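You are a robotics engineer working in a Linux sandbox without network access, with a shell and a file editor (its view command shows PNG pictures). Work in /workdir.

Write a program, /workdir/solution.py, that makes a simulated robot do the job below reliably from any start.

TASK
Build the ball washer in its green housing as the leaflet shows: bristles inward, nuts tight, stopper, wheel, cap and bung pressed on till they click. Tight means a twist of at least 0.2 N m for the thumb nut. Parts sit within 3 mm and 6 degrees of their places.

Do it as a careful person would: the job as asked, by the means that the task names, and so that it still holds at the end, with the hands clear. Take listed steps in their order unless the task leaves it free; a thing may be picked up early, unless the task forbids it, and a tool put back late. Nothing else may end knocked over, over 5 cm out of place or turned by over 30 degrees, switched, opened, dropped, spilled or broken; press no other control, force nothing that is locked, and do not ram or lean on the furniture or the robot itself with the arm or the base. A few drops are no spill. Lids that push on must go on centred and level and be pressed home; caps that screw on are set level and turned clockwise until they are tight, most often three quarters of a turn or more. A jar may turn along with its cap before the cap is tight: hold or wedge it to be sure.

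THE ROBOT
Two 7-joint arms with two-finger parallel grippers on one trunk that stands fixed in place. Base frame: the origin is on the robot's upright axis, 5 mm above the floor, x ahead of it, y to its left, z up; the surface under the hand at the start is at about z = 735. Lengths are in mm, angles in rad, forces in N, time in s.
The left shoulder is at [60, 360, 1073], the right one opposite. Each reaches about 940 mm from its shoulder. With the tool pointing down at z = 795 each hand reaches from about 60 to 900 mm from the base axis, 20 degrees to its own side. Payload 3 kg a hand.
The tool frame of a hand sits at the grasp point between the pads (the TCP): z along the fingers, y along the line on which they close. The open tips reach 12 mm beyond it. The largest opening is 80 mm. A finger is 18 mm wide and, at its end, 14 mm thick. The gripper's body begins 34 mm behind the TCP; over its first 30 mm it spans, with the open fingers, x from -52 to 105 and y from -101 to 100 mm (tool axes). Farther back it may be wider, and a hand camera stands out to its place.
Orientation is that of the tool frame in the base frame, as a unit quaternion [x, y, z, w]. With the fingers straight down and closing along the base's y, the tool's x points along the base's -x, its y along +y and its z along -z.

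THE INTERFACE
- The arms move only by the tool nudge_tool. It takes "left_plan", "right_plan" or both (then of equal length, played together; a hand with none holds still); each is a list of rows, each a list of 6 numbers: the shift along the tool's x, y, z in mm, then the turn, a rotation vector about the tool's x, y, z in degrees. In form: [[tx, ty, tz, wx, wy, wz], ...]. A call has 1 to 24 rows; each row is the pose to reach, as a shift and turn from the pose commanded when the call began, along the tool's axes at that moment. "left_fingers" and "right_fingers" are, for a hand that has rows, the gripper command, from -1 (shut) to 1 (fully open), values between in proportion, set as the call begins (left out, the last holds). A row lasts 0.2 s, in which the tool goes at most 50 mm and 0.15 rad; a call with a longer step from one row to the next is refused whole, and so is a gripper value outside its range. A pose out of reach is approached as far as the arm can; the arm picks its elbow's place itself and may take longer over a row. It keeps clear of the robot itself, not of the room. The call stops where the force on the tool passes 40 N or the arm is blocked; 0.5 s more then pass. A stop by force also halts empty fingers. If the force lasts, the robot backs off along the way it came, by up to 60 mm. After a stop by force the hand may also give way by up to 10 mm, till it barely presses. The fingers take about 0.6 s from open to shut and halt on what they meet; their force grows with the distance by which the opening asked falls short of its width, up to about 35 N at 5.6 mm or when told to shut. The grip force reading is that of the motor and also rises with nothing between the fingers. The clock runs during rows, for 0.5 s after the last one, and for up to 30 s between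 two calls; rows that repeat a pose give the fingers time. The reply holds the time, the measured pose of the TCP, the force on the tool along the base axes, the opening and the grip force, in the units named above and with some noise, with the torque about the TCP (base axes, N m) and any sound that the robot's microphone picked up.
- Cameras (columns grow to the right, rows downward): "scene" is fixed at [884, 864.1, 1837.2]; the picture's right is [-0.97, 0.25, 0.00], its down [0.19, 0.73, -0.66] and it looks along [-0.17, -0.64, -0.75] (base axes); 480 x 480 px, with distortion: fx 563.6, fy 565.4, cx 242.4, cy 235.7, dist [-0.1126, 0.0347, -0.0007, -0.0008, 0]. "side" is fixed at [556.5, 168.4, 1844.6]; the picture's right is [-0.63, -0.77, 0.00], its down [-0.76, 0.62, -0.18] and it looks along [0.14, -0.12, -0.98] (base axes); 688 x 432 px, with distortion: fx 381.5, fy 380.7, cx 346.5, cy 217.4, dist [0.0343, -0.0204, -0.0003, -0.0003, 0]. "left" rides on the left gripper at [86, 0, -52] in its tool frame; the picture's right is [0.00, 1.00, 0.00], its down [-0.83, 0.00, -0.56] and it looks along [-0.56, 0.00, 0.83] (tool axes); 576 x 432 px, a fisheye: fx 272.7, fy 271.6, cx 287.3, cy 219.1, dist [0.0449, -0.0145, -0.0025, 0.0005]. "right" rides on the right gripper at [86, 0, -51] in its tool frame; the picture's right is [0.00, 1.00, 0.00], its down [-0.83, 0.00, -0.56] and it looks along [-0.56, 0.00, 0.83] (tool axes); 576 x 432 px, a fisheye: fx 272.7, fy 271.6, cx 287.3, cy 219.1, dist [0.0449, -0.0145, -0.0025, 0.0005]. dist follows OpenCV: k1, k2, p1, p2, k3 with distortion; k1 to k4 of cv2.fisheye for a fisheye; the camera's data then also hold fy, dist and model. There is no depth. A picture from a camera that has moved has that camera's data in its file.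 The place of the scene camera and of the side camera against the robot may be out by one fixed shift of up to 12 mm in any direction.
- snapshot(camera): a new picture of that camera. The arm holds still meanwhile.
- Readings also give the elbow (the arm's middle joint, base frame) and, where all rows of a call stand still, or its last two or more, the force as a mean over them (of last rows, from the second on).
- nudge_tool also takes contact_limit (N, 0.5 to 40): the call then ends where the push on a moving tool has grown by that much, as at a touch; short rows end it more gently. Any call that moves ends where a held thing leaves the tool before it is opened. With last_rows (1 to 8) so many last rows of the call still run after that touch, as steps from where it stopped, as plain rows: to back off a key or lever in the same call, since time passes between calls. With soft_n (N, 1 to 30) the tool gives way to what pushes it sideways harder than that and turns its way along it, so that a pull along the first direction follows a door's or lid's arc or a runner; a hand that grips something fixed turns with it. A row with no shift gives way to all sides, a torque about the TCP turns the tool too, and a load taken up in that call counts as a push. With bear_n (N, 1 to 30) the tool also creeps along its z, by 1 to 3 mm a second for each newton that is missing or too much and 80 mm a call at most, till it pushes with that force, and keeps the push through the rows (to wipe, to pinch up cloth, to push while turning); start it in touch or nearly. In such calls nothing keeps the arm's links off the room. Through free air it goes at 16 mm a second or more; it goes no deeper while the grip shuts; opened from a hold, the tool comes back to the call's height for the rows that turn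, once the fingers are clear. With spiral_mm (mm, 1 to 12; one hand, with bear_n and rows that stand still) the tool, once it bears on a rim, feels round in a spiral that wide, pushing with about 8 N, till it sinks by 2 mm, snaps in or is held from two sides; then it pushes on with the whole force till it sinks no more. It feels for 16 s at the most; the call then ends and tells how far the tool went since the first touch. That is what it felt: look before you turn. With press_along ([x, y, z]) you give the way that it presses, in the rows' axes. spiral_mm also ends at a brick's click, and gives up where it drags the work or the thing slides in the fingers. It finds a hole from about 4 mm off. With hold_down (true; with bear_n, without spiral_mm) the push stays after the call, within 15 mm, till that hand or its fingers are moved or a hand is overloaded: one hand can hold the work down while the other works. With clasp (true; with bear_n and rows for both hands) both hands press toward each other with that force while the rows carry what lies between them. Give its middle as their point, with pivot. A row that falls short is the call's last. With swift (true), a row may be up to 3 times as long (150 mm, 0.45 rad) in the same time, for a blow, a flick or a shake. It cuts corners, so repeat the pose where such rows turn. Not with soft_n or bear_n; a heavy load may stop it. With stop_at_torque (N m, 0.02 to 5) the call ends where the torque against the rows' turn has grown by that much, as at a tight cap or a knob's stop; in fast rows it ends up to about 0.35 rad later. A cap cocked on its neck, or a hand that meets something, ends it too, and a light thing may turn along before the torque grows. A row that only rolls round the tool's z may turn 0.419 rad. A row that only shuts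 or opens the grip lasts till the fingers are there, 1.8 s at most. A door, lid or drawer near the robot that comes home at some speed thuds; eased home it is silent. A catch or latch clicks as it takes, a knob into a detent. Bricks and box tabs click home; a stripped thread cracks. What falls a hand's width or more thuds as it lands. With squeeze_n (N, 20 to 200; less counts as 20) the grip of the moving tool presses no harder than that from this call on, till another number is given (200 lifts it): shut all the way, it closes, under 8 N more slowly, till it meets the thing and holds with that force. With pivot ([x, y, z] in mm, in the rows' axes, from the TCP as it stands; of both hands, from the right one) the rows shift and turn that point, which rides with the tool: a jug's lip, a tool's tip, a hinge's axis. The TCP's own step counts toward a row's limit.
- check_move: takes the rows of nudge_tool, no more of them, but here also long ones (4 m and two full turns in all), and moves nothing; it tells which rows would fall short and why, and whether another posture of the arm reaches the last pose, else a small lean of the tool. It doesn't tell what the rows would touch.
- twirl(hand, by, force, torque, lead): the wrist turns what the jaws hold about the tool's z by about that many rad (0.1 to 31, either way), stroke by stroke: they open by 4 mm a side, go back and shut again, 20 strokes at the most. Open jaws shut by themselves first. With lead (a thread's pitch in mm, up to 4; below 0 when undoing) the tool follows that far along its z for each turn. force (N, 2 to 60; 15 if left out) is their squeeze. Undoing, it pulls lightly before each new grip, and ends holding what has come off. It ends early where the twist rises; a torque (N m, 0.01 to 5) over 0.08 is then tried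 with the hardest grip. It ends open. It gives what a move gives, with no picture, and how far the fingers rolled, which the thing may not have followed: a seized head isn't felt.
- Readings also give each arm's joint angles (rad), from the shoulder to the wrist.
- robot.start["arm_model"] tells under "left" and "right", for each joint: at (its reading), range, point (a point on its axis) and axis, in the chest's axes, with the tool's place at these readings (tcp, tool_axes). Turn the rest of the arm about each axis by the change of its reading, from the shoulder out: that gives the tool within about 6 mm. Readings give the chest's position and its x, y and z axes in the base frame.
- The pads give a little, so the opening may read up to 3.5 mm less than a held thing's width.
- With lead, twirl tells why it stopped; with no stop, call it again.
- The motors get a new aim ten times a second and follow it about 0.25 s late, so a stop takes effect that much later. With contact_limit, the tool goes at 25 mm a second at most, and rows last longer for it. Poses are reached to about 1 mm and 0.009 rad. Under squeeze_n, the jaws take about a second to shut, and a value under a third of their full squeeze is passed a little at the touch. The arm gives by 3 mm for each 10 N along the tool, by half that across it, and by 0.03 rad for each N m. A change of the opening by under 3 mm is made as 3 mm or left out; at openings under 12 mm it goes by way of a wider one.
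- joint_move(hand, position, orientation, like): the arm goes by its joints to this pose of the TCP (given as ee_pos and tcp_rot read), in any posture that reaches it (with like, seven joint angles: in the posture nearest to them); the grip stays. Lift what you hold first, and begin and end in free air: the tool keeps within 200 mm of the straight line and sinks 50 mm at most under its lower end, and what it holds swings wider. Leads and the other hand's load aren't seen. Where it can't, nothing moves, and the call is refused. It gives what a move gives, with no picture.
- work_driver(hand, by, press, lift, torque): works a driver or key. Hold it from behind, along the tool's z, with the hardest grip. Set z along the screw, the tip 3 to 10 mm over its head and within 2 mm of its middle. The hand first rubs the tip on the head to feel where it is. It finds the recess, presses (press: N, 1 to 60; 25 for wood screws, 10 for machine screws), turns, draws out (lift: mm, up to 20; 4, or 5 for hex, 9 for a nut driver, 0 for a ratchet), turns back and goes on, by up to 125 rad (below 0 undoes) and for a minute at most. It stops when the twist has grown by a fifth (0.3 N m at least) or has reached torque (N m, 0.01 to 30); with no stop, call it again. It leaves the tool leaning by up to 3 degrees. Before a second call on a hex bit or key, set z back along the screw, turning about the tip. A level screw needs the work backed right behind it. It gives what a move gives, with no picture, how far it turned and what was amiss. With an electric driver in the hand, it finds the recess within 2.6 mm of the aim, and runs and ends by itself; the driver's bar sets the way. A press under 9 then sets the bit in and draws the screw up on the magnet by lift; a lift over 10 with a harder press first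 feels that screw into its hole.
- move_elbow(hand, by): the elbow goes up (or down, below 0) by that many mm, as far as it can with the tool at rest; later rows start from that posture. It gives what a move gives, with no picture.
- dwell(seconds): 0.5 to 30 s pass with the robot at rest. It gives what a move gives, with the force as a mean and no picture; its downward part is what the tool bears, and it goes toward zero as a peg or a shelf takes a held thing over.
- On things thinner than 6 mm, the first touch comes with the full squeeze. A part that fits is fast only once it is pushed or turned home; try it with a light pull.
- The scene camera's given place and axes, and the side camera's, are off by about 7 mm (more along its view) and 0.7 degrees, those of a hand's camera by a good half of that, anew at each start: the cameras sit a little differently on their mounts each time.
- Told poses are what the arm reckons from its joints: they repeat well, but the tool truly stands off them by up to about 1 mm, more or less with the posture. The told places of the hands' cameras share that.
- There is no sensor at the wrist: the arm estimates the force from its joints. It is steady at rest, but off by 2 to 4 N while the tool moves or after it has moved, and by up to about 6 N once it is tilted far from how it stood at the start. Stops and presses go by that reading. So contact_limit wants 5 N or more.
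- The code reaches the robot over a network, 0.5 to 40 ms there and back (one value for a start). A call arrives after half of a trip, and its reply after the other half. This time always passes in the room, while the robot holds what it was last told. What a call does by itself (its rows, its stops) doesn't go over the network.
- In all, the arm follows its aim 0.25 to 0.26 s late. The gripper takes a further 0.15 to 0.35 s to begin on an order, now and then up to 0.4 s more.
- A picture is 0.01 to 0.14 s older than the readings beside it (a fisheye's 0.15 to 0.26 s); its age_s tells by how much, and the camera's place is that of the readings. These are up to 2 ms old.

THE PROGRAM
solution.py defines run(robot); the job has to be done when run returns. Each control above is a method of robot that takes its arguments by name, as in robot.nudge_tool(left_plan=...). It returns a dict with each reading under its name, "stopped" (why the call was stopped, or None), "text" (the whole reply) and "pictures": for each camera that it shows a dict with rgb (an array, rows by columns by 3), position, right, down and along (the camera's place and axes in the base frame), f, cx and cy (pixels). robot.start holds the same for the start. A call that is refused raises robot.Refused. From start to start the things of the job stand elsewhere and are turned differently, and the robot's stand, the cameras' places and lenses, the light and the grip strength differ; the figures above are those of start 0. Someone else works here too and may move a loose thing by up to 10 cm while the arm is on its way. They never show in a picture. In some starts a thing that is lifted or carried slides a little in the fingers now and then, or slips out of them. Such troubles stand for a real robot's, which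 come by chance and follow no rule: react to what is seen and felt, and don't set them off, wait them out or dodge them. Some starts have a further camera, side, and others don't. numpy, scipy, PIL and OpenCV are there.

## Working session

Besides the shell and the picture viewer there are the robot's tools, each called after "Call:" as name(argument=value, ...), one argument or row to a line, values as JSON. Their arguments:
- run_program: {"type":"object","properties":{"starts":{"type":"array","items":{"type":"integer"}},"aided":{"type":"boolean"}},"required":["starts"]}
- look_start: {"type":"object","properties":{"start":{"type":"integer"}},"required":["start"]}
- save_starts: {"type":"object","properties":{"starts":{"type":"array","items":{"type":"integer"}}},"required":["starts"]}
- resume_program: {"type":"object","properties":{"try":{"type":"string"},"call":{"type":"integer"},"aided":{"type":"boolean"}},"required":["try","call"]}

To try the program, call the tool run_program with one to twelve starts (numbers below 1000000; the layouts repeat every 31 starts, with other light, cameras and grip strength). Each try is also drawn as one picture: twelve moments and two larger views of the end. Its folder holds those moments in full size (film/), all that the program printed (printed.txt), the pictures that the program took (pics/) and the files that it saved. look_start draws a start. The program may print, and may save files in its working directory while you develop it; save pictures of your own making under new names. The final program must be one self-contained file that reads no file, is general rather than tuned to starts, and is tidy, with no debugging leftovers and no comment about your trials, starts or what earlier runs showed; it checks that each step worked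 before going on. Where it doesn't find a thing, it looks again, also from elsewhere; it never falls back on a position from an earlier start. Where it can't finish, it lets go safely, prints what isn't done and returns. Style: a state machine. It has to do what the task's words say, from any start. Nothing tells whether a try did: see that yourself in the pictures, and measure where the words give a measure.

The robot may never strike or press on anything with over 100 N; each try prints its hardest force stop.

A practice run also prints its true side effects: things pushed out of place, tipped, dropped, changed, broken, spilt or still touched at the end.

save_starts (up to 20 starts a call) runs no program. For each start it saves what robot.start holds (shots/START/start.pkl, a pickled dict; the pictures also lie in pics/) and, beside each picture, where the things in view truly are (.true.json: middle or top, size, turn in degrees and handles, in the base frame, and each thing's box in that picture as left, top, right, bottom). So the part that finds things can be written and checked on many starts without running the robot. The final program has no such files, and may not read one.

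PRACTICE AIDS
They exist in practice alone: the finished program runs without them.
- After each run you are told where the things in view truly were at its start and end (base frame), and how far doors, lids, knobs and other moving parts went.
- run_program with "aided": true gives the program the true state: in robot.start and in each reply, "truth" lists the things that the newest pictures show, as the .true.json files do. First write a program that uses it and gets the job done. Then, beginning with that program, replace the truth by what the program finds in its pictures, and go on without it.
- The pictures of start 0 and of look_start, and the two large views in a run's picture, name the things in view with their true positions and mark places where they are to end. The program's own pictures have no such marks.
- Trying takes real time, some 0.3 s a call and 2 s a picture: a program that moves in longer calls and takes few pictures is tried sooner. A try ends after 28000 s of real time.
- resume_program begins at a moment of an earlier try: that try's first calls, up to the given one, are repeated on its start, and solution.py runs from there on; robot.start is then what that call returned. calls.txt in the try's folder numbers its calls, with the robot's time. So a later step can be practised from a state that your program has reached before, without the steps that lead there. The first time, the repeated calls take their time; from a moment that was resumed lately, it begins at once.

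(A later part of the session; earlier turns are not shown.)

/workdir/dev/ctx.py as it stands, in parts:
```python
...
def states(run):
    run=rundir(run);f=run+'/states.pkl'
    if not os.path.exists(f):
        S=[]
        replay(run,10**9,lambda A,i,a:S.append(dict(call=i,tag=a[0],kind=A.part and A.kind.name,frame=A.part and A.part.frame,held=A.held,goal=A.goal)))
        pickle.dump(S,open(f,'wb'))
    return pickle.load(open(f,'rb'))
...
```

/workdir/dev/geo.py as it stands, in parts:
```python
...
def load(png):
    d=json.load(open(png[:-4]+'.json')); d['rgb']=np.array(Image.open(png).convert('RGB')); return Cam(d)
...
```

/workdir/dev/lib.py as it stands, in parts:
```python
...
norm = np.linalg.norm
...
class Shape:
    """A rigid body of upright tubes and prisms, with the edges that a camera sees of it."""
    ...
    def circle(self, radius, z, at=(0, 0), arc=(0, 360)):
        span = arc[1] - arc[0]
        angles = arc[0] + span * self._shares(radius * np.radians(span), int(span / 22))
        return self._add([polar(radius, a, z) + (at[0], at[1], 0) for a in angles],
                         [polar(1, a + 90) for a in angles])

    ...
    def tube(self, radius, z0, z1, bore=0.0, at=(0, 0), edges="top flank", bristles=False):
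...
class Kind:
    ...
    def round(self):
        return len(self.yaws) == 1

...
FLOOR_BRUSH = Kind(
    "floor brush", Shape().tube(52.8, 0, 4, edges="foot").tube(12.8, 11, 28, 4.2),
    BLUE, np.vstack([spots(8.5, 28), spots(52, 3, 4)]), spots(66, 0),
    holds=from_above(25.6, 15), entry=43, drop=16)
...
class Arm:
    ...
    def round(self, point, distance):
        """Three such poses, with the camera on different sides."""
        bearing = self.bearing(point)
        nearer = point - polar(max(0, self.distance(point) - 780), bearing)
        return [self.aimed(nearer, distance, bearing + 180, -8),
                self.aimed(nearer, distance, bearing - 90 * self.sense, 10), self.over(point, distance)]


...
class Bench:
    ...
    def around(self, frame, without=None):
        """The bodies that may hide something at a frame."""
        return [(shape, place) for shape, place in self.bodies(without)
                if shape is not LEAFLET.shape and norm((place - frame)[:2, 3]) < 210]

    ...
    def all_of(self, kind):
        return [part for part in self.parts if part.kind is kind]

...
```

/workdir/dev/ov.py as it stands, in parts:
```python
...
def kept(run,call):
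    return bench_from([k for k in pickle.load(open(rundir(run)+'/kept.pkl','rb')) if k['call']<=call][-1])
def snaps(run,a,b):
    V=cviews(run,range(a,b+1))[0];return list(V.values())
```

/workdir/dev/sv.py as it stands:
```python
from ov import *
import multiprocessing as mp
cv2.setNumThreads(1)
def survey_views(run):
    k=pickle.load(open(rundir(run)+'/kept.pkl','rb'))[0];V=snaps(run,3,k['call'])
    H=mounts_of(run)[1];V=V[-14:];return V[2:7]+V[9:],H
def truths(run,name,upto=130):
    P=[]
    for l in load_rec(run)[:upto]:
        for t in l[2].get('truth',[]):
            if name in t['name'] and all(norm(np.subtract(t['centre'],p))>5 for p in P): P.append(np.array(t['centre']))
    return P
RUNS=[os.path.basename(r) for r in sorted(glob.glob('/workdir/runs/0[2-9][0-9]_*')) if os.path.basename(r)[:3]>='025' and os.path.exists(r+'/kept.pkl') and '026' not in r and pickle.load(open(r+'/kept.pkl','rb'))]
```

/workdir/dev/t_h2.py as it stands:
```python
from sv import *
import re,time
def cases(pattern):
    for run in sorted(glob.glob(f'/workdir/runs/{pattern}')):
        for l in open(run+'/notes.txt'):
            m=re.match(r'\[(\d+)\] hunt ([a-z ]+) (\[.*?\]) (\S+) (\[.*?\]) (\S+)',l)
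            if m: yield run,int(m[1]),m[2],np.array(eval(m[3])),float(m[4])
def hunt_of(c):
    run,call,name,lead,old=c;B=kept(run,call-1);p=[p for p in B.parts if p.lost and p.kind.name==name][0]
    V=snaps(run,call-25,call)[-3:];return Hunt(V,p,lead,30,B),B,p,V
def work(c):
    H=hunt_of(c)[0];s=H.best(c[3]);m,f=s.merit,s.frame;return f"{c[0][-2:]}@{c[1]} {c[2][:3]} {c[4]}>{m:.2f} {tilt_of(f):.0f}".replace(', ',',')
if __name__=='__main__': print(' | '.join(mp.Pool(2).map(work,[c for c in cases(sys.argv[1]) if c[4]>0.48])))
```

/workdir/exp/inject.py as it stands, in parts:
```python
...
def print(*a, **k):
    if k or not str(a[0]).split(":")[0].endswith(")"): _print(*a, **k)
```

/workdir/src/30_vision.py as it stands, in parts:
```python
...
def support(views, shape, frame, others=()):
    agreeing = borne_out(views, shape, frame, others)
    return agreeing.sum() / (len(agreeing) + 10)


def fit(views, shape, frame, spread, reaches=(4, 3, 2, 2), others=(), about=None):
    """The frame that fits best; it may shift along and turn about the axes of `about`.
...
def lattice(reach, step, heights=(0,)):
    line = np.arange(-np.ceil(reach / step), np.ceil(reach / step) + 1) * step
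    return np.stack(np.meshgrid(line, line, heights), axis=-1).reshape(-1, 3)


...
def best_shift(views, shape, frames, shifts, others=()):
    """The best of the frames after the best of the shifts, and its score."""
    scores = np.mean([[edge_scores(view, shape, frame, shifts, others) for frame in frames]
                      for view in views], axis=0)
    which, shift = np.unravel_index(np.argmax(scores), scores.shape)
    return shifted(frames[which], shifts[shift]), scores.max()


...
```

View /workdir/v/a.png

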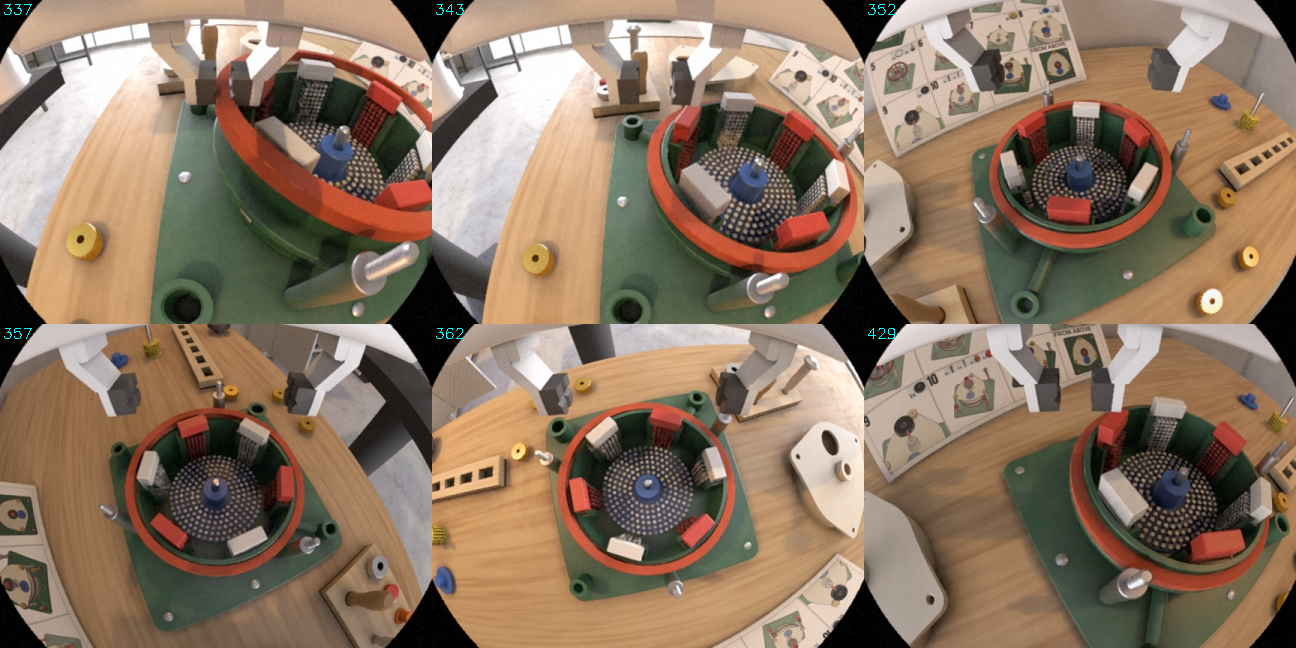

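```bash
cd /workdir; for f in runs/036*; do grep -A12 "== seal ring" $f/notes.txt | grep insert | awk '{printf "%s/%s ", $3,$4}'; done; echo; python - <<'E'
import glob,re,numpy as np
D={}
for f in sorted(glob.glob('/workdir/runs/03[2-6]*/notes.txt')):
    kind=None;prev=None
    for l in open(f):
        m=re.match(r'\[\d+\] == ([a-z ]+) \[',l)
        if m: kind=m[1]
        if ' stroke ' in l: kind='tight nut'
        m=re.match(r'\[(\d+)\] verify (\[.*\]) (\S+) (\S+)',l)
        if m:
            e=(float(m[4]),round(float(np.linalg.norm(eval(m[2]))),1),float(m[3]))
            if prev: print('second',f[-14:-10],m[1],kind,prev,e)
            else: D.setdefault(kind,[]).append(e)
            prev=e
        else: prev=None
for k,v in D.items():
    v=np.array([e for e in v if e[0]>0.42 and e[1]<2.8 and e[2]<3]);print(k,len(v),'share',np.sort(v[:,0])[:4],np.median(v[:,0]).round(2),'off',np.sort(v[:,1])[-3:],'tilt',np.sort(v[:,2])[-2:])
E
```

```text
8.15/10.76 8.58/10.14 9.01/10.82 1.75/4.03 7.87/10.25 8.31/9.47 9.05/10.64 8.39/10.09 8.32/10.91 
second rt32 491 thumb nut (0.73, 3.0, 0.48) (0.79, 0.9, 2.32)
second rt39 239 stiff brush (0.39, 1.0, 0.42) (0.6, 1.4, 1.56)
second rt40 951 tight nut (0.71, 3.7, 0.6) (0.72, 0.9, 0.4)
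second rt31 301 stiff brush (0.39, 1.5, 0.81) (0.59, 0.7, 0.47)
second rt31 548 thumb nut (0.66, 3.8, 0.45) (0.65, 1.7, 2.32)
second rt34 282 stiff brush (0.42, 0.5, 0.83) (0.6, 0.6, 0.28)
second rt34 757 thumb nut (0.81, 2.9, 0.33) (0.81, 1.4, 1.53)
second rt36 814 thumb nut (0.63, 4.4, 0.43) (0.63, 4.0, 0.14)
second rt41 196 floor brush (0.37, 2.4, 0.26) (0.66, 1.1, 0.75)
second rt41 1684 towel post (0.27, 9.2, 0.19) (0.15, 2.3, 0.42)
second rt43 444 stiff brush (0.36, 0.8, 0.74) (0.6, 0.4, 0.25)
second rt43 713 rotor brush (0.74, 3.1, 1.01) (0.8, 2.8, 0.17)
second rt52 140 floor brush (0.48, 2.9, 0.13) (0.64, 2.4, 0.6)
second rt54 137 floor brush (0.4, 2.3, 0.31) (0.6, 2.4, 1.0)
second rt54 893 thumb nut (0.58, 4.8, 0.23) (0.61, 4.8, 0.99)
second rt54 973 thumb nut (0.58, 4.4, 0.42) (0.71, 4.4, 0.31)
second rt54 1053 thumb nut (0.58, 3.8, 0.15) (0.72, 4.5, 0.55)
second rt54 1136 thumb nut (0.56, 4.6, 0.49) (0.71, 4.5, 0.69)
second rt54 1207 thumb nut (0.52, 3.3, 0.32) (0.69, 4.3, 0.29)
second rt54 1793 wheel (0.83, 3.1, 0.5) (0.62, 1.7, 1.62)
second rt61 229 stiff brush (0.53, 2.9, 0.17) (0.63, 1.5, 0.68)
second t110 260 soft brush (0.42, 0.7, 0.46) (0.66, 0.9, 0.26)
second t111 1785 bung (0.82, 5.2, 0.54) (0.68, 3.8, 0.41)
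second t112 166 stiff brush (0.4, 0.8, 0.78) (0.6, 1.0, 0.66)
second t112 2913 towel post (0.13, 8.4, 0.11) (0.13, 9.3, 1.13)
second t116 144 floor brush (0.42, 1.6, 0.35) (0.73, 2.5, 1.05)
second t116 436 seal ring (0.57, 9.5, 1.82) (0.92, 7.2, 4.4)
second t116 2635 towel post (0.18, 3.4, 0.1) (0.11, 4.1, 0.67)
second t117 1674 stopper (0.67, 4.2, 0.73) (0.81, 3.8, 0.67)
second t117 1981 stopper (0.7, 5.0, 0.56) (0.86, 3.4, 0.22)
second t117 3337 towel post (0.05, 11.4, 0.22) (0.12, 4.0, 0.16)
second t119 1116 bearing bush (0.78, 5.6, 0.58) (0.72, 1.0, 1.07)
second t121 232 stiff brush (0.38, 0.5, 0.63) (0.64, 1.3, 0.37)
second t122 370 stiff brush (0.36, 0.6, 0.77) (0.53, 0.7, 0.36)
second t122 418 soft brush (0.39, 0.8, 0.59) (0.62, 0.9, 0.66)
second t122 1239 tight nut (0.72, 3.3, 0.4) (0.73, 0.6, 0.85)
second t122 1420 wheel (0.59, 0.6, 3.05) (0.59, 1.6, 1.21)
second t124 138 floor brush (0.43, 2.9, 0.11) (0.65, 2.3, 0.53)
second t125 287 stiff brush (0.38, 0.9, 0.98) (0.58, 1.0, 0.29)
second t126 232 stiff brush (0.59, 3.2, 1.7) (0.6, 0.9, 0.17)
second t126 278 soft brush (0.35, 1.0, 0.53) (0.51, 0.7, 0.35)
second t127 504 thumb nut (0.77, 3.7, 0.57) (0.69, 0.8, 1.24)
second t129 477 thumb nut (0.72, 3.1, 0.26) (0.75, 0.5, 1.11)
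second t129 1219 groove brush (0.05, 2.3, 0.5) (0.13, 2.2, 0.57)
second t132 362 seal ring (0.41, 0.9, 0.41) (0.6, 3.5, 1.2)
second t133 1922 thumb nut (0.77, 3.6, 1.14) (0.66, 1.0, 0.84)
second t139 562 thumb nut (0.79, 3.6, 0.25) (0.71, 0.8, 1.32)
second t141 979 tight nut (0.58, 3.3, 0.37) (0.72, 0.7, 0.64)
second t144 277 soft brush (0.56, 3.3, 0.97) (0.53, 0.5, 0.38)
floor brush 39 share [0.44 0.44 0.46 0.46] 0.58 off [2.4 2.5 2.5] tilt [0.98 1.06]
stiff brush 121 share [0.45 0.45 0.45 0.46] 0.57 off [1.8 2.  2. ] tilt [1.28 1.69]
soft brush 125 share [0.43 0.44 0.45 0.47] 0.59 off [2.1 2.2 2.7] tilt [1.64 1.78]
seal ring 43 share [0.63 0.65 0.67 0.67] 0.77 off [1.2 1.4 1.5] tilt [0.86 1.23]
rotor brush 42 share [0.71 0.71 0.72 0.72] 0.8 off [1.7 2.  2.1] tilt [1.27 1.29]
cover 42 share [0.77 0.79 0.79 0.79] 0.84 off [1.2 1.4 1.5] tilt [0.4  0.54]
thumb nut 114 share [0.44 0.51 0.51 0.53] 0.74 off [2.7 2.7 2.7] tilt [1.31 1.36]
tight nut 119 share [0.54 0.57 0.58 0.61] 0.72 off [2.1 2.2 2.4] tilt [1.41 1.51]
stopper 34 share [0.6  0.64 0.65 0.67] 0.72 off [1.2 1.3 1.6] tilt [1.57 1.58]
bearing bush 33 share [0.51 0.52 0.65 0.65] 0.73 off [2.1 2.1 2.3] tilt [1.66 1.71]
wheel 33 share [0.48 0.52 0.55 0.55] 0.67 off [1.8 1.8 1.9] tilt [2.17 2.3 ]
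groove brush 28 share [0.51 0.53 0.55 0.56] 0.7 off [1.2 1.3 1.6] tilt [1.08 1.31]
towel post 31 share [0.59 0.66 0.68 0.69] 0.75 off [1.5 1.7 1.7] tilt [0.48 0.59]
cap 29 share [0.73 0.75 0.79 0.8 ] 0.88 off [1.3 1.4 1.4] tilt [1.17 1.31]
bung 33 share [0.5  0.5  0.53 0.57] 0.65 off [2.1 2.3 2.7] tilt [0.9 0.9]
```

```bash
cd /workdir/dev; cat > t_fb.py <<'E'
from t_h2 import *
def get(d):
    S=[s for s in pickle.load(open(d+'/states.pkl','rb')) if s['tag']=='insert' and s['kind']=='floor brush']
    if not S: return []
    s=S[-1];out=[]
    calls=[int(m[1]) for l in open(d+'/notes.txt') if (m:=re.match(r'\[(\d+)\] verify',l)) and s['call']<int(m[1])<s['call']+26]
    for k,c in enumerate(calls[:2]):
        V=snaps(d,c-16,c)[-(3 if k else 1):];B=kept(d,c-1);p=B.all_of(FLOOR_BRUSH)[0];f=s['goal'];others=B.around(f,p);row=[]
        for shape in (FLOOR_BRUSH.shape,Shape().tube(52.8,0,4,edges="top").tube(12.8,11,28,4.2),Shape().tube(52.8,0,4,edges="top foot").tube(12.8,11,28,4.2),Shape().tube(52.8,0,4,edges="").circle(52.8,2).tube(12.8,11,28,4.2)):
            g,_=best_shift(V,shape,[f],lattice(0.5,0.5,np.arange(-3,16)),others)
            g=fit(V,shape,g,(0.15,0.15,3,1,1,0),others=others);row+=[(g-f)[2,3],support(V,shape,g,others)]
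        out.append([k]+row)
    return out
R=np.array(sum(mp.Pool(2).map(get,sorted(glob.glob('/workdir/runs/03[3-6]*'))),[]))
for k in (0,1):
    r=R[R[:,0]==k][:,1:];print(k,len(r));print(np.percentile(r,[0,25,50,75,100],axis=0).round(2))
E
python t_fb.py
```

```text
0 39
[[-2.85  0.37 -3.46  0.33 -3.18  0.35 -2.96  0.41]
 [-2.24  0.5  -1.77  0.42 -1.98  0.42 -2.02  0.51]
 [-1.79  0.57 -1.03  0.45 -1.48  0.46 -1.51  0.58]
 [-1.53  0.62 -0.26  0.47 -0.26  0.49 -1.1   0.62]
 [-0.26  0.76  5.39  0.5   4.77  0.53 -0.14  0.67]]
1 5
[[-2.4   0.6   3.38  0.44  3.52  0.46 -2.46  0.55]
 [-2.35  0.64  4.27  0.51  4.27  0.53 -2.24  0.61]
 [-2.28  0.65  4.35  0.52  4.38  0.53 -2.21  0.61]
 [-2.17  0.66  4.42  0.53  4.49  0.54 -1.87  0.63]
 [-0.93  0.73  5.14  0.59  5.12  0.59 -1.    0.7 ]]
```

```bash
cd /workdir && wc src/*.py && grep -n "def sits\|def seen_at\|0\.42" src/*.py && grep -c "#dev" src/*.py && cat build.sh
```

```text
    17     88    566 src/00_head.py
   209    984   8223 src/10_geometry.py
   339   2142  16664 src/20_models.py
   351   2175  17578 src/30_vision.py
   210   1139  10303 src/40_arm.py
   205   1205   9853 src/50_plan.py
   258   1700  14680 src/55_fallen.py
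   143    871   7436 src/60_bench.py
   535   2642  26524 src/70_machine.py
  2267  12946 111827 total
src/30_vision.py:304:def seen_at(views, kind, frame, others):
src/30_vision.py:309:    return (support(views, kind.shape, found, others) > 0.42 and tilt_of(found) < 3
src/70_machine.py:404:    def sits(self, frame):
src/00_head.py:0
src/10_geometry.py:0
src/20_models.py:0
src/30_vision.py:4
src/40_arm.py:1
src/50_plan.py:0
src/55_fallen.py:2
src/60_bench.py:0
src/70_machine.py:26
#!/bin/bash
# build.sh [experiment.py] : library for offline work, and solution.py with the recorder
cd /workdir
(cat src/*.py; sed -n '/^def told/,/^def keep/p; /^def bench_from/,/^def _resumed/p' dev/recorder.py | grep -v '^def keep\|^def _resumed'; echo 'def note(*a): pass') > dev/lib.py
cat src/*.py $@ dev/recorder.py > solution.py
```

```bash
cd /workdir && cat src/00_head.py src/10_geometry.py src/20_models.py
```

```text
"""Builds the ball washer of the leaflet with a two-armed robot.

Lengths are in mm and angles in degrees, unless a name says otherwise.  A pose is a 4 x 4 matrix.
A part's frame has its origin in the middle of its foot and z up its axis.
"""
import itertools
from collections import Counter
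from contextlib import suppress
from dataclasses import dataclass, replace
from enum import Enum, auto
from functools import cached_property

import cv2
import numpy as np
from numpy.lib.stride_tricks import sliding_window_view
from scipy.spatial.transform import Rotation


# ----------------------------------------------------------------------------------------------
# Geometry
# ----------------------------------------------------------------------------------------------

UP = np.array([0.0, 0.0, 1.0])
norm = np.linalg.norm
inverse = np.linalg.inv


def dot(first, second):
    return (first * second).sum(axis=-1)


def unit(vectors):
    return vectors / (norm(vectors, axis=-1, keepdims=True) + 1e-12)


def turn(vector):
    """Rotation matrix of a rotation vector."""
    return cv2.Rodrigues(np.radians(np.asarray(vector, float)))[0]


def turn_vector(matrix):
    return Rotation.from_matrix(matrix[:3, :3]).as_rotvec(degrees=True)


def pose(position=(0, 0, 0), rotation=np.eye(3)):
    result = np.eye(4)
    result[:3, :3], result[:3, 3] = rotation, position
    return result


def upright(position, yaw=0.0):
    return pose(position, turn(UP * yaw))


def apply(frame, points):
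    return np.asarray(points, float) @ frame[:3, :3].T + frame[:3, 3]


def shifted(frame, shift):
    return pose(frame[:3, 3] + shift, frame[:3, :3])


def raised(frame, height):
    return shifted(frame, UP * height)


def moved(frame, step, pivot):
    """The frame shifted by step[:3] and turned by step[3:] about the pivot."""
    rotation = turn(step[3:6])
    return pose(pivot + step[:3] - rotation @ pivot, rotation) @ frame


def heading(vector):
    return np.degrees(np.arctan2(vector[1], vector[0]))


def polar(radius, angle, z=0.0):
    return np.array([radius * np.cos(np.radians(angle)), radius * np.sin(np.radians(angle)), z])


def wrap(angle):
    return (angle + 180.0) % 360.0 - 180.0


def swing(start, end):
    """Shortest rotation vector that takes one unit vector to another."""
    axis = np.cross(start, np.add(end, (1e-7, 2e-7, 3e-7)))
    return unit(axis) * np.degrees(np.arctan2(norm(axis), np.dot(start, end)))


def tilt_of(frame):
    return np.degrees(np.arccos(np.clip(frame[2, 2], -1, 1)))


def yaw_of(frame):
    return heading(frame[:3, 0])


def rectangle(x0, x1, y0, y1):
    return np.array([[x0, y0], [x1, y0], [x1, y1], [x0, y1]], float)


def spots(radius, z, count=8):
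    return np.array([polar(radius, angle, z) for angle in np.arange(count) * 360 / count])


def spaced(start, end, spacing):
    return np.linspace(start, end, int(norm(np.subtract(end, start)) / spacing) + 2)


class Shape:
    """A rigid body of upright tubes and prisms, with the edges that a camera sees of it."""

    def __init__(self, spacing=1.5):
        self.spacing = spacing
        self.tubes, self.prisms, self.plans = [], [], []
        self.edges = np.zeros((0, 7))       # point, tangent, and a radius where it is a flank
        self.skin = np.zeros((0, 3))        # points on its walls
        self.bristly = np.zeros(0, bool)    # which of them lie on bristles

    def _add(self, points, tangents, radius=0.0):
        points, tangents = np.broadcast_arrays(points, tangents)
        radii = np.broadcast_to(radius, len(points))
        self.edges = np.vstack([self.edges, np.column_stack([points, tangents, radii])])
        return self

    def _wall(self, girdle, z0, z1, bristles):
        points = [(x, y, z) for x, y in girdle for z in spaced(z0, z1, 3 * self.spacing)]
        self.skin = np.vstack([self.skin, points])
        self.bristly = np.append(self.bristly, [bristles] * len(points))

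    def _shares(self, length, least):
        count = max(least, int(length / self.spacing + 0.37))
        return (np.arange(count) + 0.5) / count

    def circle(self, radius, z, at=(0, 0), arc=(0, 360)):
        span = arc[1] - arc[0]
        angles = arc[0] + span * self._shares(radius * np.radians(span), int(span / 22))
        return self._add([polar(radius, a, z) + (at[0], at[1], 0) for a in angles],
                         [polar(1, a + 90) for a in angles])

    def line(self, start, end):
        way = np.subtract(end, start)
        return self._add(start + self._shares(norm(way), 2)[:, None] * way, way / norm(way))

    def flank(self, radius, z0, z1, at=(0, 0), flare=0.0):
        """The two outlines of a cylinder or cone, which depend on where it is seen from."""
        rises = (z1 - z0) * self._shares((z1 - z0) * np.hypot(1, flare), 1)
        return self._add([(at[0], at[1], z0 + rise) for rise in rises], (flare, 0, 1), radius + flare * rises)

    def tube(self, radius, z0, z1, bore=0.0, at=(0, 0), edges="top flank", bristles=False):
        self.tubes.append((at[0], at[1], radius, bore, z0, z1))
        self._wall(spots(radius, 0, 2 * int(radius / self.spacing) + 2)[:, :2] + at[:2], z0, z1, bristles)
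        for end, z in (("top", z1), ("foot", z0)):
            if end in edges:
                self.circle(radius, z, at)
                if bore:
                    self.circle(bore, z, at)
        if "flank" in edges:
            self.flank(radius, z0, z1, at)
        return self

    def prism(self, corners, z0, z1, edges="", bristles=False):
        """A convex prism; its corners run anticlockwise."""
        corners = np.asarray(corners, float)
        following = np.roll(corners, -1, axis=0)
        normals = (following - corners)[:, ::-1] * (1, -1)
        normals /= norm(normals, axis=1, keepdims=True)
        walls = np.column_stack([normals, 0 * normals[:, 0], (normals * corners).sum(axis=1)])
        self.prisms.append(np.vstack([walls, [0, 0, 1, z1], [0, 0, -1, -z0]]))
        self.plans.append((corners, z1))
        for a, b in zip(corners, following):
            self._wall(spaced(a, b, 3 * self.spacing)[1:], z0, z1, bristles)
            if "top" in edges:
                self.line((*a, z1), (*b, z1))
            if "foot" in edges:
                self.line((*a, z0), (*b, z0))
            if "flank" in edges:
                self.line((*a, z0), (*a, z1))
        return self

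    @cached_property
    def middle(self):
        return (self.skin.min(axis=0) + self.skin.max(axis=0)) / 2

    @cached_property
    def size(self):
        return norm(self.skin - self.middle, axis=1).max()

    def outline(self, eye):
        """Points and tangents of all edges, for an eye given in the shape's frame."""
        fixed, flanks = self.edges[self.edges[:, 6] == 0], self.edges[self.edges[:, 6] > 0]
        centres, flare, radius = flanks[:, :3], flanks[:, 3:4], flanks[:, 6:]
        distance = norm((eye - centres)[:, :2], axis=1, keepdims=True) + 1e-9
        toward = (eye - centres) / distance
        cosine = radius / distance + flare * toward[:, 2:]
        sine = np.sqrt(np.maximum(1 - cosine ** 2, 0))
        outs = [toward * (1, 1, 0) * cosine + side * np.cross(UP, toward) * sine for side in (1, -1)]
        return (np.vstack([fixed[:, :3], *(centres + radius * unit(out) for out in outs)]),
                np.vstack([fixed[:, 3:6], *((UP + flare * out) * (sine > 0) for out in outs)]))

    def contains(self, points, depth):
        """Which of the points lie that deep within the shape."""
        return self.hides(points, points + 0.01, -depth)

    def hides(self, points, eye, grow=-0.25):
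        """Which of the points lie behind the shape, itself grown by a margin."""
        ways = eye - points
        ways[np.abs(ways) < 1e-9] = 1e-9
        hidden = np.zeros(len(points), bool)
        for x, y, radius, bore, z0, z1 in self.tubes:
            ends = (np.array([[z0 - grow], [z1 + grow]]) - points[:, 2]) / ways[:, 2]
            first, last = np.clip(np.sort(ends, axis=0), 0, 1)
            start, way = points[:, :2] - (x, y), ways[:, :2]
            nearest = np.clip(-(start * way).sum(axis=1) / (way * way).sum(axis=1), first, last)
            near, enter, leave = (norm(start + way * share[:, None], axis=1)
                                  for share in (nearest, first, last))
            hidden |= ((last > first) & (near < radius + grow)
                       & (np.maximum(enter, leave) > (bore - grow if bore else -1)))
        for planes in self.prisms:
            speed = ways @ planes[:, :3].T + 1e-12
            cuts = (planes[:, 3] + grow - points @ planes[:, :3].T) / speed
            hidden |= (np.where(speed < 0, cuts, 0).max(axis=1)
                       < np.where(speed > 0, cuts, 1).min(axis=1))
        return hidden


# ----------------------------------------------------------------------------------------------
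# The hand, the housing and the parts
# ----------------------------------------------------------------------------------------------

CAMERA_AXES = turn((0, -34.2, 0)) @ turn((0, 0, 90))
IMAGE_CIRCLE = 1.06

# A finger's x runs outward from its pad, its y toward its tip and its z toward the camera.
FINGER = (Shape().prism(rectangle(0, 14.4, -5.5, 11.5), -8.8, 8.8)
          .prism([(8, -5), (18, -24), (26.5, -24), (15.8, -5)], -10, 10)
          .prism(rectangle(13, 26.5, -40, -23), -10.5, 10.5))
FINGER_MARKS = (Shape(1.0).line((9.39, -4, 8.4), (9.39, 9, 8.4))
                .line((14.38, -3, 8.4), (14.38, 9, 8.4))
                .line((2, 10.78, 8.4), (8, 10.78, 8.4))
                .line((7.93, -4.86, -7), (7.93, -4.86, 7))
                .line((1, -4.86, -8.04), (7, -4.86, -8.04))
                .line((16.5, -6, 8.45), (24.36, -20, 9.85))
                .line((9.11, -7, -9.37), (16.75, -20, -10.77)))
PALM = Shape().prism(rectangle(-24, 24, -101, 101), -100, -34)
PAD_MIDDLE, PAD_HALF, TIP = 3.2, 8.8, 12.0


def box_skin(xs, ys, zs, spacing):
    """Points on the faces of a box."""
    lines = [spaced(*ends, spacing) for ends in (xs, ys, zs)]
    points = np.stack(np.meshgrid(*lines), axis=-1).reshape(-1, 3)
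    return points[((points == points.min(axis=0)) | (points == points.max(axis=0))).any(axis=1)]


FINGER_SKIN = np.vstack([
    box_skin((0, 14.4), (-5, TIP), (-PAD_HALF, PAD_HALF), 3),
    [(15.5 + 1.1 * k, -5 - 1.9 * k, z) for k in range(11) for z in range(-10, 11, 4)]])
HAND_BOXES = np.array([[(-22, 22), (-101, 101), (-55, -34)], [(-31, 31), (-101, 101), (-100, -58)],
                       [(-52, -22), (-18, 18), (-80, -38)], [(60, 110), (-20, 20), (-85, -38)],
                       [(-50, 85), (-45, 45), (-160, -95)]])
HAND_SKIN = np.vstack([box_skin(*box, spacing) for box, spacing in zip(HAND_BOXES, (9, 12, 9, 9, 15))])


def attitude(facing, lean):
    """Tool axes with the camera's side toward a heading and the fingers leaning that way."""
    return turn(UP * facing) @ turn((0, -lean, 0)) @ turn((180, 0, 0))


def finger_frames(width):
    return [pose((0, side * width / 2, 0), np.array([[0, 0, 1], [side, 0, 0], [0, 1, 0]]))
            for side in (1, -1)]


def hand_bodies(tool, width):
    return [(PALM, tool)] + [(FINGER, tool @ frame) for frame in finger_frames(width)]


@dataclass(eq=False)
class Hold:
    """A way to hold a part."""
    tool: np.ndarray                # the tool's pose in the part's frame
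    width: float
    opening: float
    cost: float

    @cached_property
    def boxes(self):
        """The room of the hand, with the fingers anywhere from shut to open."""
        return np.vstack([HAND_BOXES + (-3, 3), [
            [(-half, half), sorted(side * (np.array([self.width, self.opening]) / 2 + beyond)), (-40, end)]
            for half, beyond, end in ((PAD_HALF, (0, 15), TIP), (10, (8, 21), -5), (10.5, (13, 27), -14))
            for side in (1, -1)]])

    @cached_property
    def skin(self):
        return apply(self.tool, np.vstack([box_skin(*box, np.ptp(box[0]) / 4) for box in self.boxes]))

    @cached_property
    def spun(self):
        return [replace(self, tool=upright(0, yaw) @ self.tool) for yaw in range(0, 360, 90)]

    def shifted(self, shift):
        return replace(self, tool=self.tool @ pose(shift))

    def askew(self, angle):
        """The hold turned about the fingers, which turn the part after them as they shut."""
        return replace(self, tool=self.tool @ upright(0, angle), opening=self.opening + 0.4 * abs(angle),
                       cost=self.cost + 0.3 * abs(angle))

    def differs(self, other):
        change = inverse(other.tool) @ self.tool
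        return norm(change[:3, 3]) > 3 or norm(turn_vector(change)) > 5

    def sweeps(self, points, margin):
        """Whether the hand, coming in along its fingers, passes within a margin of any of the points."""
        points = apply(inverse(self.tool), points)[:, None]
        return ((points < self.boxes[:, :, 1] + margin).all(axis=2)
                & (points > self.boxes[:, :, 0] - margin)[..., :2].all(axis=2)).any()


LEANS = (-15, -8, 0, 8, 15, 20, 25, 30, 35, 40, 44, 48)
FACINGS = np.arange(0, 360, 7.5)


def from_above(width, lowest, facings=(0,), margin=12.0, aside=0.0, leans=LEANS):
    """Holds with the fingertips above a height of the upright part."""
    holds = []
    for facing, lean in itertools.product(facings, leans):
        axes = attitude(facing, lean)
        pads = UP * (lowest + PAD_HALF * (abs(axes[2, 0]) + abs(axes[2, 2])))
        holds.append(Hold(pose(pads + axes @ (0, aside, -PAD_MIDDLE), axes), width, width + margin,
                          0.03 * abs(lean)))
    return holds


def from_any_side(width, middle, turns=((0, 0, 0),)):
    """Holds that pinch a point of the part along its y, or along that axis after one of the turns,
    with the middle of the pads or near their tips."""
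    return [Hold(pose(middle, turn(first) @ attitude(0, lean)) @ pose(-UP * depth), width, width + 9, cost)
            for first in turns for lean in range(-165, 181, 15)
            for depth, cost in ((PAD_MIDDLE, 2), (TIP - 4, 4))]


STUDS = [polar(98.9, angle) for angle in (0, 115, -115)]
POST_SOCKET, GROOVE_SOCKET, DRAIN = (91.85, -99.9), (-101.9, -91.8), (-101.8, 92.05)
FILL_HOLE = (-50.0, 0.0)


def housing_shape():
    """The housing's x points from its label to the lone stud."""
    shape = Shape(3.0).prism(rectangle(-124.5, 118.55, -121.4, 121.4), 0, 7.75)
    for z in (0, 7.75):
        for x in (-124.5, 118.55):
            shape.line((x, -106, z), (x, 106, z))
        for y in (-121.4, 121.4):
            shape.line((-106, y, z), (106, y, z))
    shape.tube(77.57, 8, 64.05, 73.67, edges="").circle(73.67, 65.3).circle(77.57, 64.05)
    shape.tube(87.95, 46.2, 50.2, 77.5, edges="").circle(87.95, 50.2)
    shape.tube(3.85, 8, 57, edges="flank")
    for stud in STUDS:
        shape.tube(6.8, 8, 80, at=stud).tube(2.8, 80, 98, at=stud, edges="flank").circle(2.4, 99, stud)
    return (shape.tube(10.26, 8, 38.65, 5.42, POST_SOCKET).tube(13.4, 8, 34.6, 8.5, GROOVE_SOCKET)
            .tube(11.3, 8, 28.6, 6.44, DRAIN))


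def slot_shape():
    """One brush's share of the rack."""
    outer, inner = rectangle(-23.2, 20.9, -27.5, 27.5), rectangle(-8.8, 6.4, -15.6, 15.6)
    shape = Shape(3.0).prism(inner, 0, 4.5)
    for k in range(4):
        shape.prism([outer[k - 1], outer[k], inner[k], inner[k - 1]], 0, 18.3, edges="top")
    return shape


HOUSING = housing_shape()
RIM = Shape(14.0).circle(73.67, 65.3).circle(77.57, 64.05)
RACK_SLOT = slot_shape()
TRAY = Shape(10.0).prism(rectangle(-24, 76, -72, 72), 0, 18.3)     # about the cap


def cover_shape():
    shape = Shape(2.0).tube(17, 25.5, 42, 9.2).tube(87, 0, 21, 78.5, edges="foot")
    shape.circle(22, 25.5, FILL_HOLE)
    corners = []
    for stud, following in ((STUDS[0], 115), (STUDS[1], 245), (STUDS[2], 0)):
        angle = heading(stud)
        ear = [stud + polar(13, angle + aside, 25.5) for aside in (-41.6, 0, 41.6)]
        before, after = polar(87, angle - 41.6, 25.5), polar(87, angle + 41.6, 25.5)
        shape.line(before, ear[0]).line(ear[2], after).circle(3.8, 25.5, stud)
        shape.circle(13, 25.5, stud, (angle - 41.6, angle + 41.6))
        shape.circle(87, 25.5, arc=(angle + 41.6, following - 41.6))
        corners += [before, *ear, after, polar(87, (angle + following) / 2)]
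    return shape.prism(np.array(corners)[:, :2], 21, 25.5)


def brush_shape():
    """A brush's bristles point along -x; its origin lies under the middle of its head."""
    shape = (Shape().prism(rectangle(-5.9, 5.9, -14.7, 14.7), 50.2, 63.6, edges="top foot flank")
             .prism(rectangle(0.9, 6, -14.75, 14.75), 3, 50, edges="flank")
             .prism(rectangle(0.9, 6, -12, 12), 0, 3, edges="foot")
             .prism(rectangle(-8.2, 0.9, -10.8, 10.8), 4, 48, bristles=True))
    for x, side in itertools.product((0.9, 6), (1, -1)):
        shape.line((x, side * 12, 0), (x, side * 14.75, 3))
    return shape


def leaflet_shape():
    """The leaning card, as a flight of steps."""
    shape = Shape(50.0)
    for step in range(27):
        shape.prism(rectangle(5.4 * step, 160, -218, 218), 10 * step, 10 * step + 10)
    return shape


# Colours are bounds on the logarithms of brightness, red / green and green / blue, each taken
# against the wood of the table in the same picture.
GREEN = [((-9, -9, -0.32), (0, -0.38, 9))]
BLUE = [((-9, -9, -9), (9, -0.25, -0.55))]
RED = [((-9, 0.3, -9), (9, 9, 0.25))]
ORANGE = [((-9, 0.22, 0.2), (9, 9, 9))]
YELLOW = [((-9, -0.3, 0.25), (9, 0.27, 9)), ((-0.5, -0.36, 0.03), (9, -0.12, 9))]
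BRASS = YELLOW + [((0.4, -9, -9), (9, 9, 9))]
WHITE = [((0.05, -0.45, -0.6), (9, -0.07, -0.1))]
GREY = [((-0.5, -0.45, -0.6), (9, -0.07, -0.13))]
BLACK = [((-9, -0.38, -0.6), (-0.22, 0.05, -0.02))]
WOOD = [((-2, -0.1, -0.15), (0.35, 0.2, 0.25))]


@dataclass(eq=False)
class Kind:
    """What a kind of thing looks like, and how it is taken and put in."""
    name: str
    shape: Shape
    colour: list
    inside: np.ndarray              # points that show its colour
    outside: np.ndarray             # points beside it that don't
    yaws: range = range(1)          # turns to try; a round thing has just one
    coloured: float = np.inf        # the height up to which it has its colour
    stands: float = 0.0             # height of its foot over the table, where it is laid out
    holds: list = ()
    spare_holds: list = ()          # to pick it up after a fall, and to pass it from hand to hand
    entry: float = 0.0              # height over its seat at which it first meets its mate
    drop: float = 0.0               # how far it may slide down by itself, once it is guided
    proud: float = 0.0              # height over its seat at which it rests till pressed or screwed
    clicks: bool = False

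    @property
    def round(self):
        return len(self.yaws) == 1

    @cached_property
    def usable_holds(self):
        return [*self.holds, *(hold for hold in self.spare_holds if not hold.sweeps(self.shape.skin, -1.2))]

    def alike(self, frame, other):
        """Whether two frames put it in the same place."""
        off, middle = inverse(other) @ frame, self.shape.middle
        return norm(apply(off, middle) - middle) < 2.5 and (tilt_of(off) if self.round else norm(turn_vector(off))) < 4


def brush_kind(name, colour):
    inside = np.array([(x, y, 64) for x in (-2, 2) for y in (-11, -4, 4, 11)])
    outside = np.array([(x, y, 64) for x, y in ((0, -22), (0, 22), (-14, 0), (14, 0), (-40, 0), (40, 0))])
    return Kind(name, brush_shape(), colour, inside, outside, range(-60, 61, 6), stands=5, entry=47, drop=10,
                holds=from_above(12, 51, (90, 270), margin=8) + from_above(30, 51, (0, 180), margin=2.7),
                spare_holds=(from_any_side(30, (0, 0, 57), [(0, 0, 0), (0, 0, 180)])
                             + from_any_side(30, (1, 0, 26), [(0, 0, 0), (0, 0, 180)])
                             + from_any_side(21.6, (-7, 0, 20), [(0, 0, 0), (0, 0, 180)])
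                             + from_any_side(14, (-1, 0, 16), [(0, 0, 90), (0, 0, -90)])
                             + from_any_side(64, (1, 0, 32), [(90, 0, 0), (-90, 0, 0)])))


SQUARE = np.array([apply(upright(0, yaw), (1, y, 0)) for yaw in range(0, 360, 90)
                   for y in (-0.85, -0.4, 0.4, 0.85)])
LEAFLET_FACE = pose((0, 0, 0), turn((0, 28.2, 0)))
LEAFLET = Kind(
    "leaflet", leaflet_shape(), WHITE,
    apply(LEAFLET_FACE, [(0, y, z) for y in range(-200, 201, 50) for z in (6, 16)]),
    np.array([(-8, y, 0) for y in range(-200, 201, 50)] + [(5, -230, 0), (5, 230, 0)]), range(-66, 67, 3))
BODY = Kind("housing", HOUSING, GREEN, SQUARE * 113 + (-3, 0, 8), SQUARE * 133 + (-3, 0, 0), range(-78, 79, 3))
FLOOR_BRUSH = Kind(
    "floor brush", Shape().tube(52.8, 0, 4, edges="foot").tube(12.8, 11, 28, 4.2),
    BLUE, np.vstack([spots(8.5, 28), spots(52, 3, 4)]), spots(66, 0),
    holds=from_above(25.6, 15), entry=43, drop=16)
STIFF_BRUSH, SOFT_BRUSH = brush_kind("stiff brush", RED), brush_kind("soft brush", WHITE)
RING = Kind(
    "seal ring", Shape(3.0).tube(86.6, 0, 8.5, 78.5, edges="top foot"), RED, spots(82.5, 6, 16), spots(62, 0),
    holds=[hold for aside in (82.5, -82.5) for hold in from_above(8.1, 4, margin=8, aside=aside, leans=(-8, 0, 8))],
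    entry=14, drop=12)
ROTOR = Kind(
    "rotor brush",
    Shape().tube(18, 0, 33.3, edges="top foot", bristles=True).tube(5, 33.3, 86, edges="flank").circle(3.4, 88),
    YELLOW, spots(12, 33), spots(40, 0), coloured=33.5,
    holds=from_above(10, 58), spare_holds=from_any_side(36, UP * 18), entry=15, drop=3)
COVER = Kind(
    "cover", cover_shape(), WHITE, np.vstack([spots(79, 25.5, 12), np.array(STUDS) * 1.07 + UP * 25.5]),
    np.array([(-50, -12, 25.5), (-50, 12, 25.5), (0, 0, 42)] + [polar(97, a, 25.5) for a in (57, 180, -57)]),
    range(0, 360, 5), holds=from_above(34, 27.5, FACINGS), entry=19, drop=2)
NUT = Kind(
    "thumb nut", Shape().tube(13, 4, 13.3, 3.25, edges="top foot flank").tube(7, 0, 4, 3.25, edges="foot flank"),
    BRASS, spots(8.5, 13), spots(24, 6),
    holds=from_above(26, 3.5), spare_holds=from_any_side(26, UP * 8.5), entry=12, proud=6)
STOPPER = Kind(
    "stopper", Shape().tube(26, 6, 8.6, edges="top").tube(11, 8.6, 25).tube(21.5, 0, 6, edges="foot"),
    BLUE, spots(19, 8.6), spots(37, 4),
    holds=from_above(22, 12.5), spare_holds=from_any_side(52, UP * 6), entry=6, proud=2, clicks=True)
BUSH = Kind(
    "bearing bush",
    Shape().tube(13.7, 17.5, 27.5, 5.2, edges="top foot flank").tube(8.8, 0, 17.5, 5.2, edges="foot flank"),
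    GREY, spots(9.5, 27.5), spots(22, 20), stands=5, holds=from_above(27.4, 18),
    spare_holds=from_any_side(17.6, UP * 6) + from_any_side(27.4, UP * 21), entry=46, drop=3)
WHEEL = Kind(
    "wheel",
    Shape().tube(29.5, 15, 29.5, 6.5, edges="top foot flank").tube(11.7, 0, 15, 5.5, edges="foot flank"),
    BLACK, spots(22, 29.5), spots(42, 25),
    holds=from_above(58, 14), spare_holds=from_any_side(58, UP * 21), entry=18, proud=2, clicks=True)
GROOVE_BRUSH = Kind(
    "groove brush",
    Shape().tube(7.9, 0, 16, edges="foot flank", bristles=True).tube(7.9, 16, 40, edges="flank")
    .tube(8, 40, 55, edges="").flank(7.9, 40, 55, flare=0.16).tube(10.4, 55, 71)
    .tube(6.9, 71, 77.5, edges="top").flank(10.4, 71, 77.5, flare=-0.54),
    YELLOW, spots(6, 10), spots(20, 0), coloured=16.5, stands=5,
    holds=from_above(20.8, 55), entry=25, drop=8,
    spare_holds=from_any_side(15.8, UP * 30) + from_any_side(15.8, UP * 9) + from_any_side(20.8, UP * 65))
POST = Kind(
    "towel post",
    Shape().tube(4.8, 0, 30, edges="foot flank").tube(6.8, 30, 85, edges="foot flank").flank(6.8, 85, 92, flare=0.74)
    .tube(12, 92, 94.6).tube(6, 94.6, 100, edges="top").flank(12, 94.6, 100, flare=-1.1),
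    GREY, spots(7, 97), spots(20, 97), stands=5, holds=from_above(13.6, 64), entry=29, drop=8,
    spare_holds=from_any_side(13.6, UP * 42) + from_any_side(9.6, UP * 14) + from_any_side(13.6, UP * 72))
BUNG = Kind(
    "bung", Shape().tube(6, 0, 10, edges="foot flank").tube(11.4, 10, 13, edges="top foot").tube(7.8, 13, 29.4),
    ORANGE, spots(4.5, 27), spots(22, 13), stands=9, holds=from_above(15.6, 15),
    spare_holds=from_any_side(22.8, UP * 9) + from_any_side(15.6, UP * 25), entry=11, proud=5, clicks=True)
CAP = Kind(
    "cap",
    Shape().tube(5.5, 0, 6.7, edges="foot flank").tube(13, 6.7, 15.5, edges="top foot flank")
    .tube(9, 15.5, 18.5, edges=""),
    RED, spots(8.5, 16), spots(21, 11), stands=12,
    holds=from_above(26, 8), spare_holds=from_any_side(26, UP * 11), entry=8, proud=2, clicks=True)


# The leaflet's steps: what goes in, and where its frame comes to lie in that of the housing.
COVER_SEAT = 61.3
COVER_TOP = COVER_SEAT + 26.2
STEPS = {
    FLOOR_BRUSH: [upright((0, 0, 16))],
    STIFF_BRUSH: [upright(polar(63.6, angle, 16), angle) for angle in (30, 150, -90)],
    SOFT_BRUSH: [upright(polar(63.6, angle, 16), angle) for angle in (-30, 90, -150)],
    RING: [upright((0, 0, 51.7))],
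    ROTOR: [upright((0, 0, 44))],
    COVER: [upright((0, 0, COVER_SEAT))],
    NUT: [upright(stud + UP * COVER_TOP) for stud in STUDS],
    STOPPER: [upright((*FILL_HOLE, COVER_TOP - 6))],
    BUSH: [upright((0, 0, 86.3))],
    WHEEL: [upright((0, 0, 115.3))],
    GROOVE_BRUSH: [upright((*GROOVE_SOCKET, 10))],
    POST: [upright((*POST_SOCKET, 10))],
    CAP: [upright((0, 0, 138.5))],
    BUNG: [upright((*DRAIN, 19))],
}
GUIDED_BY_COVER = (STOPPER, BUSH, WHEEL, CAP)
```

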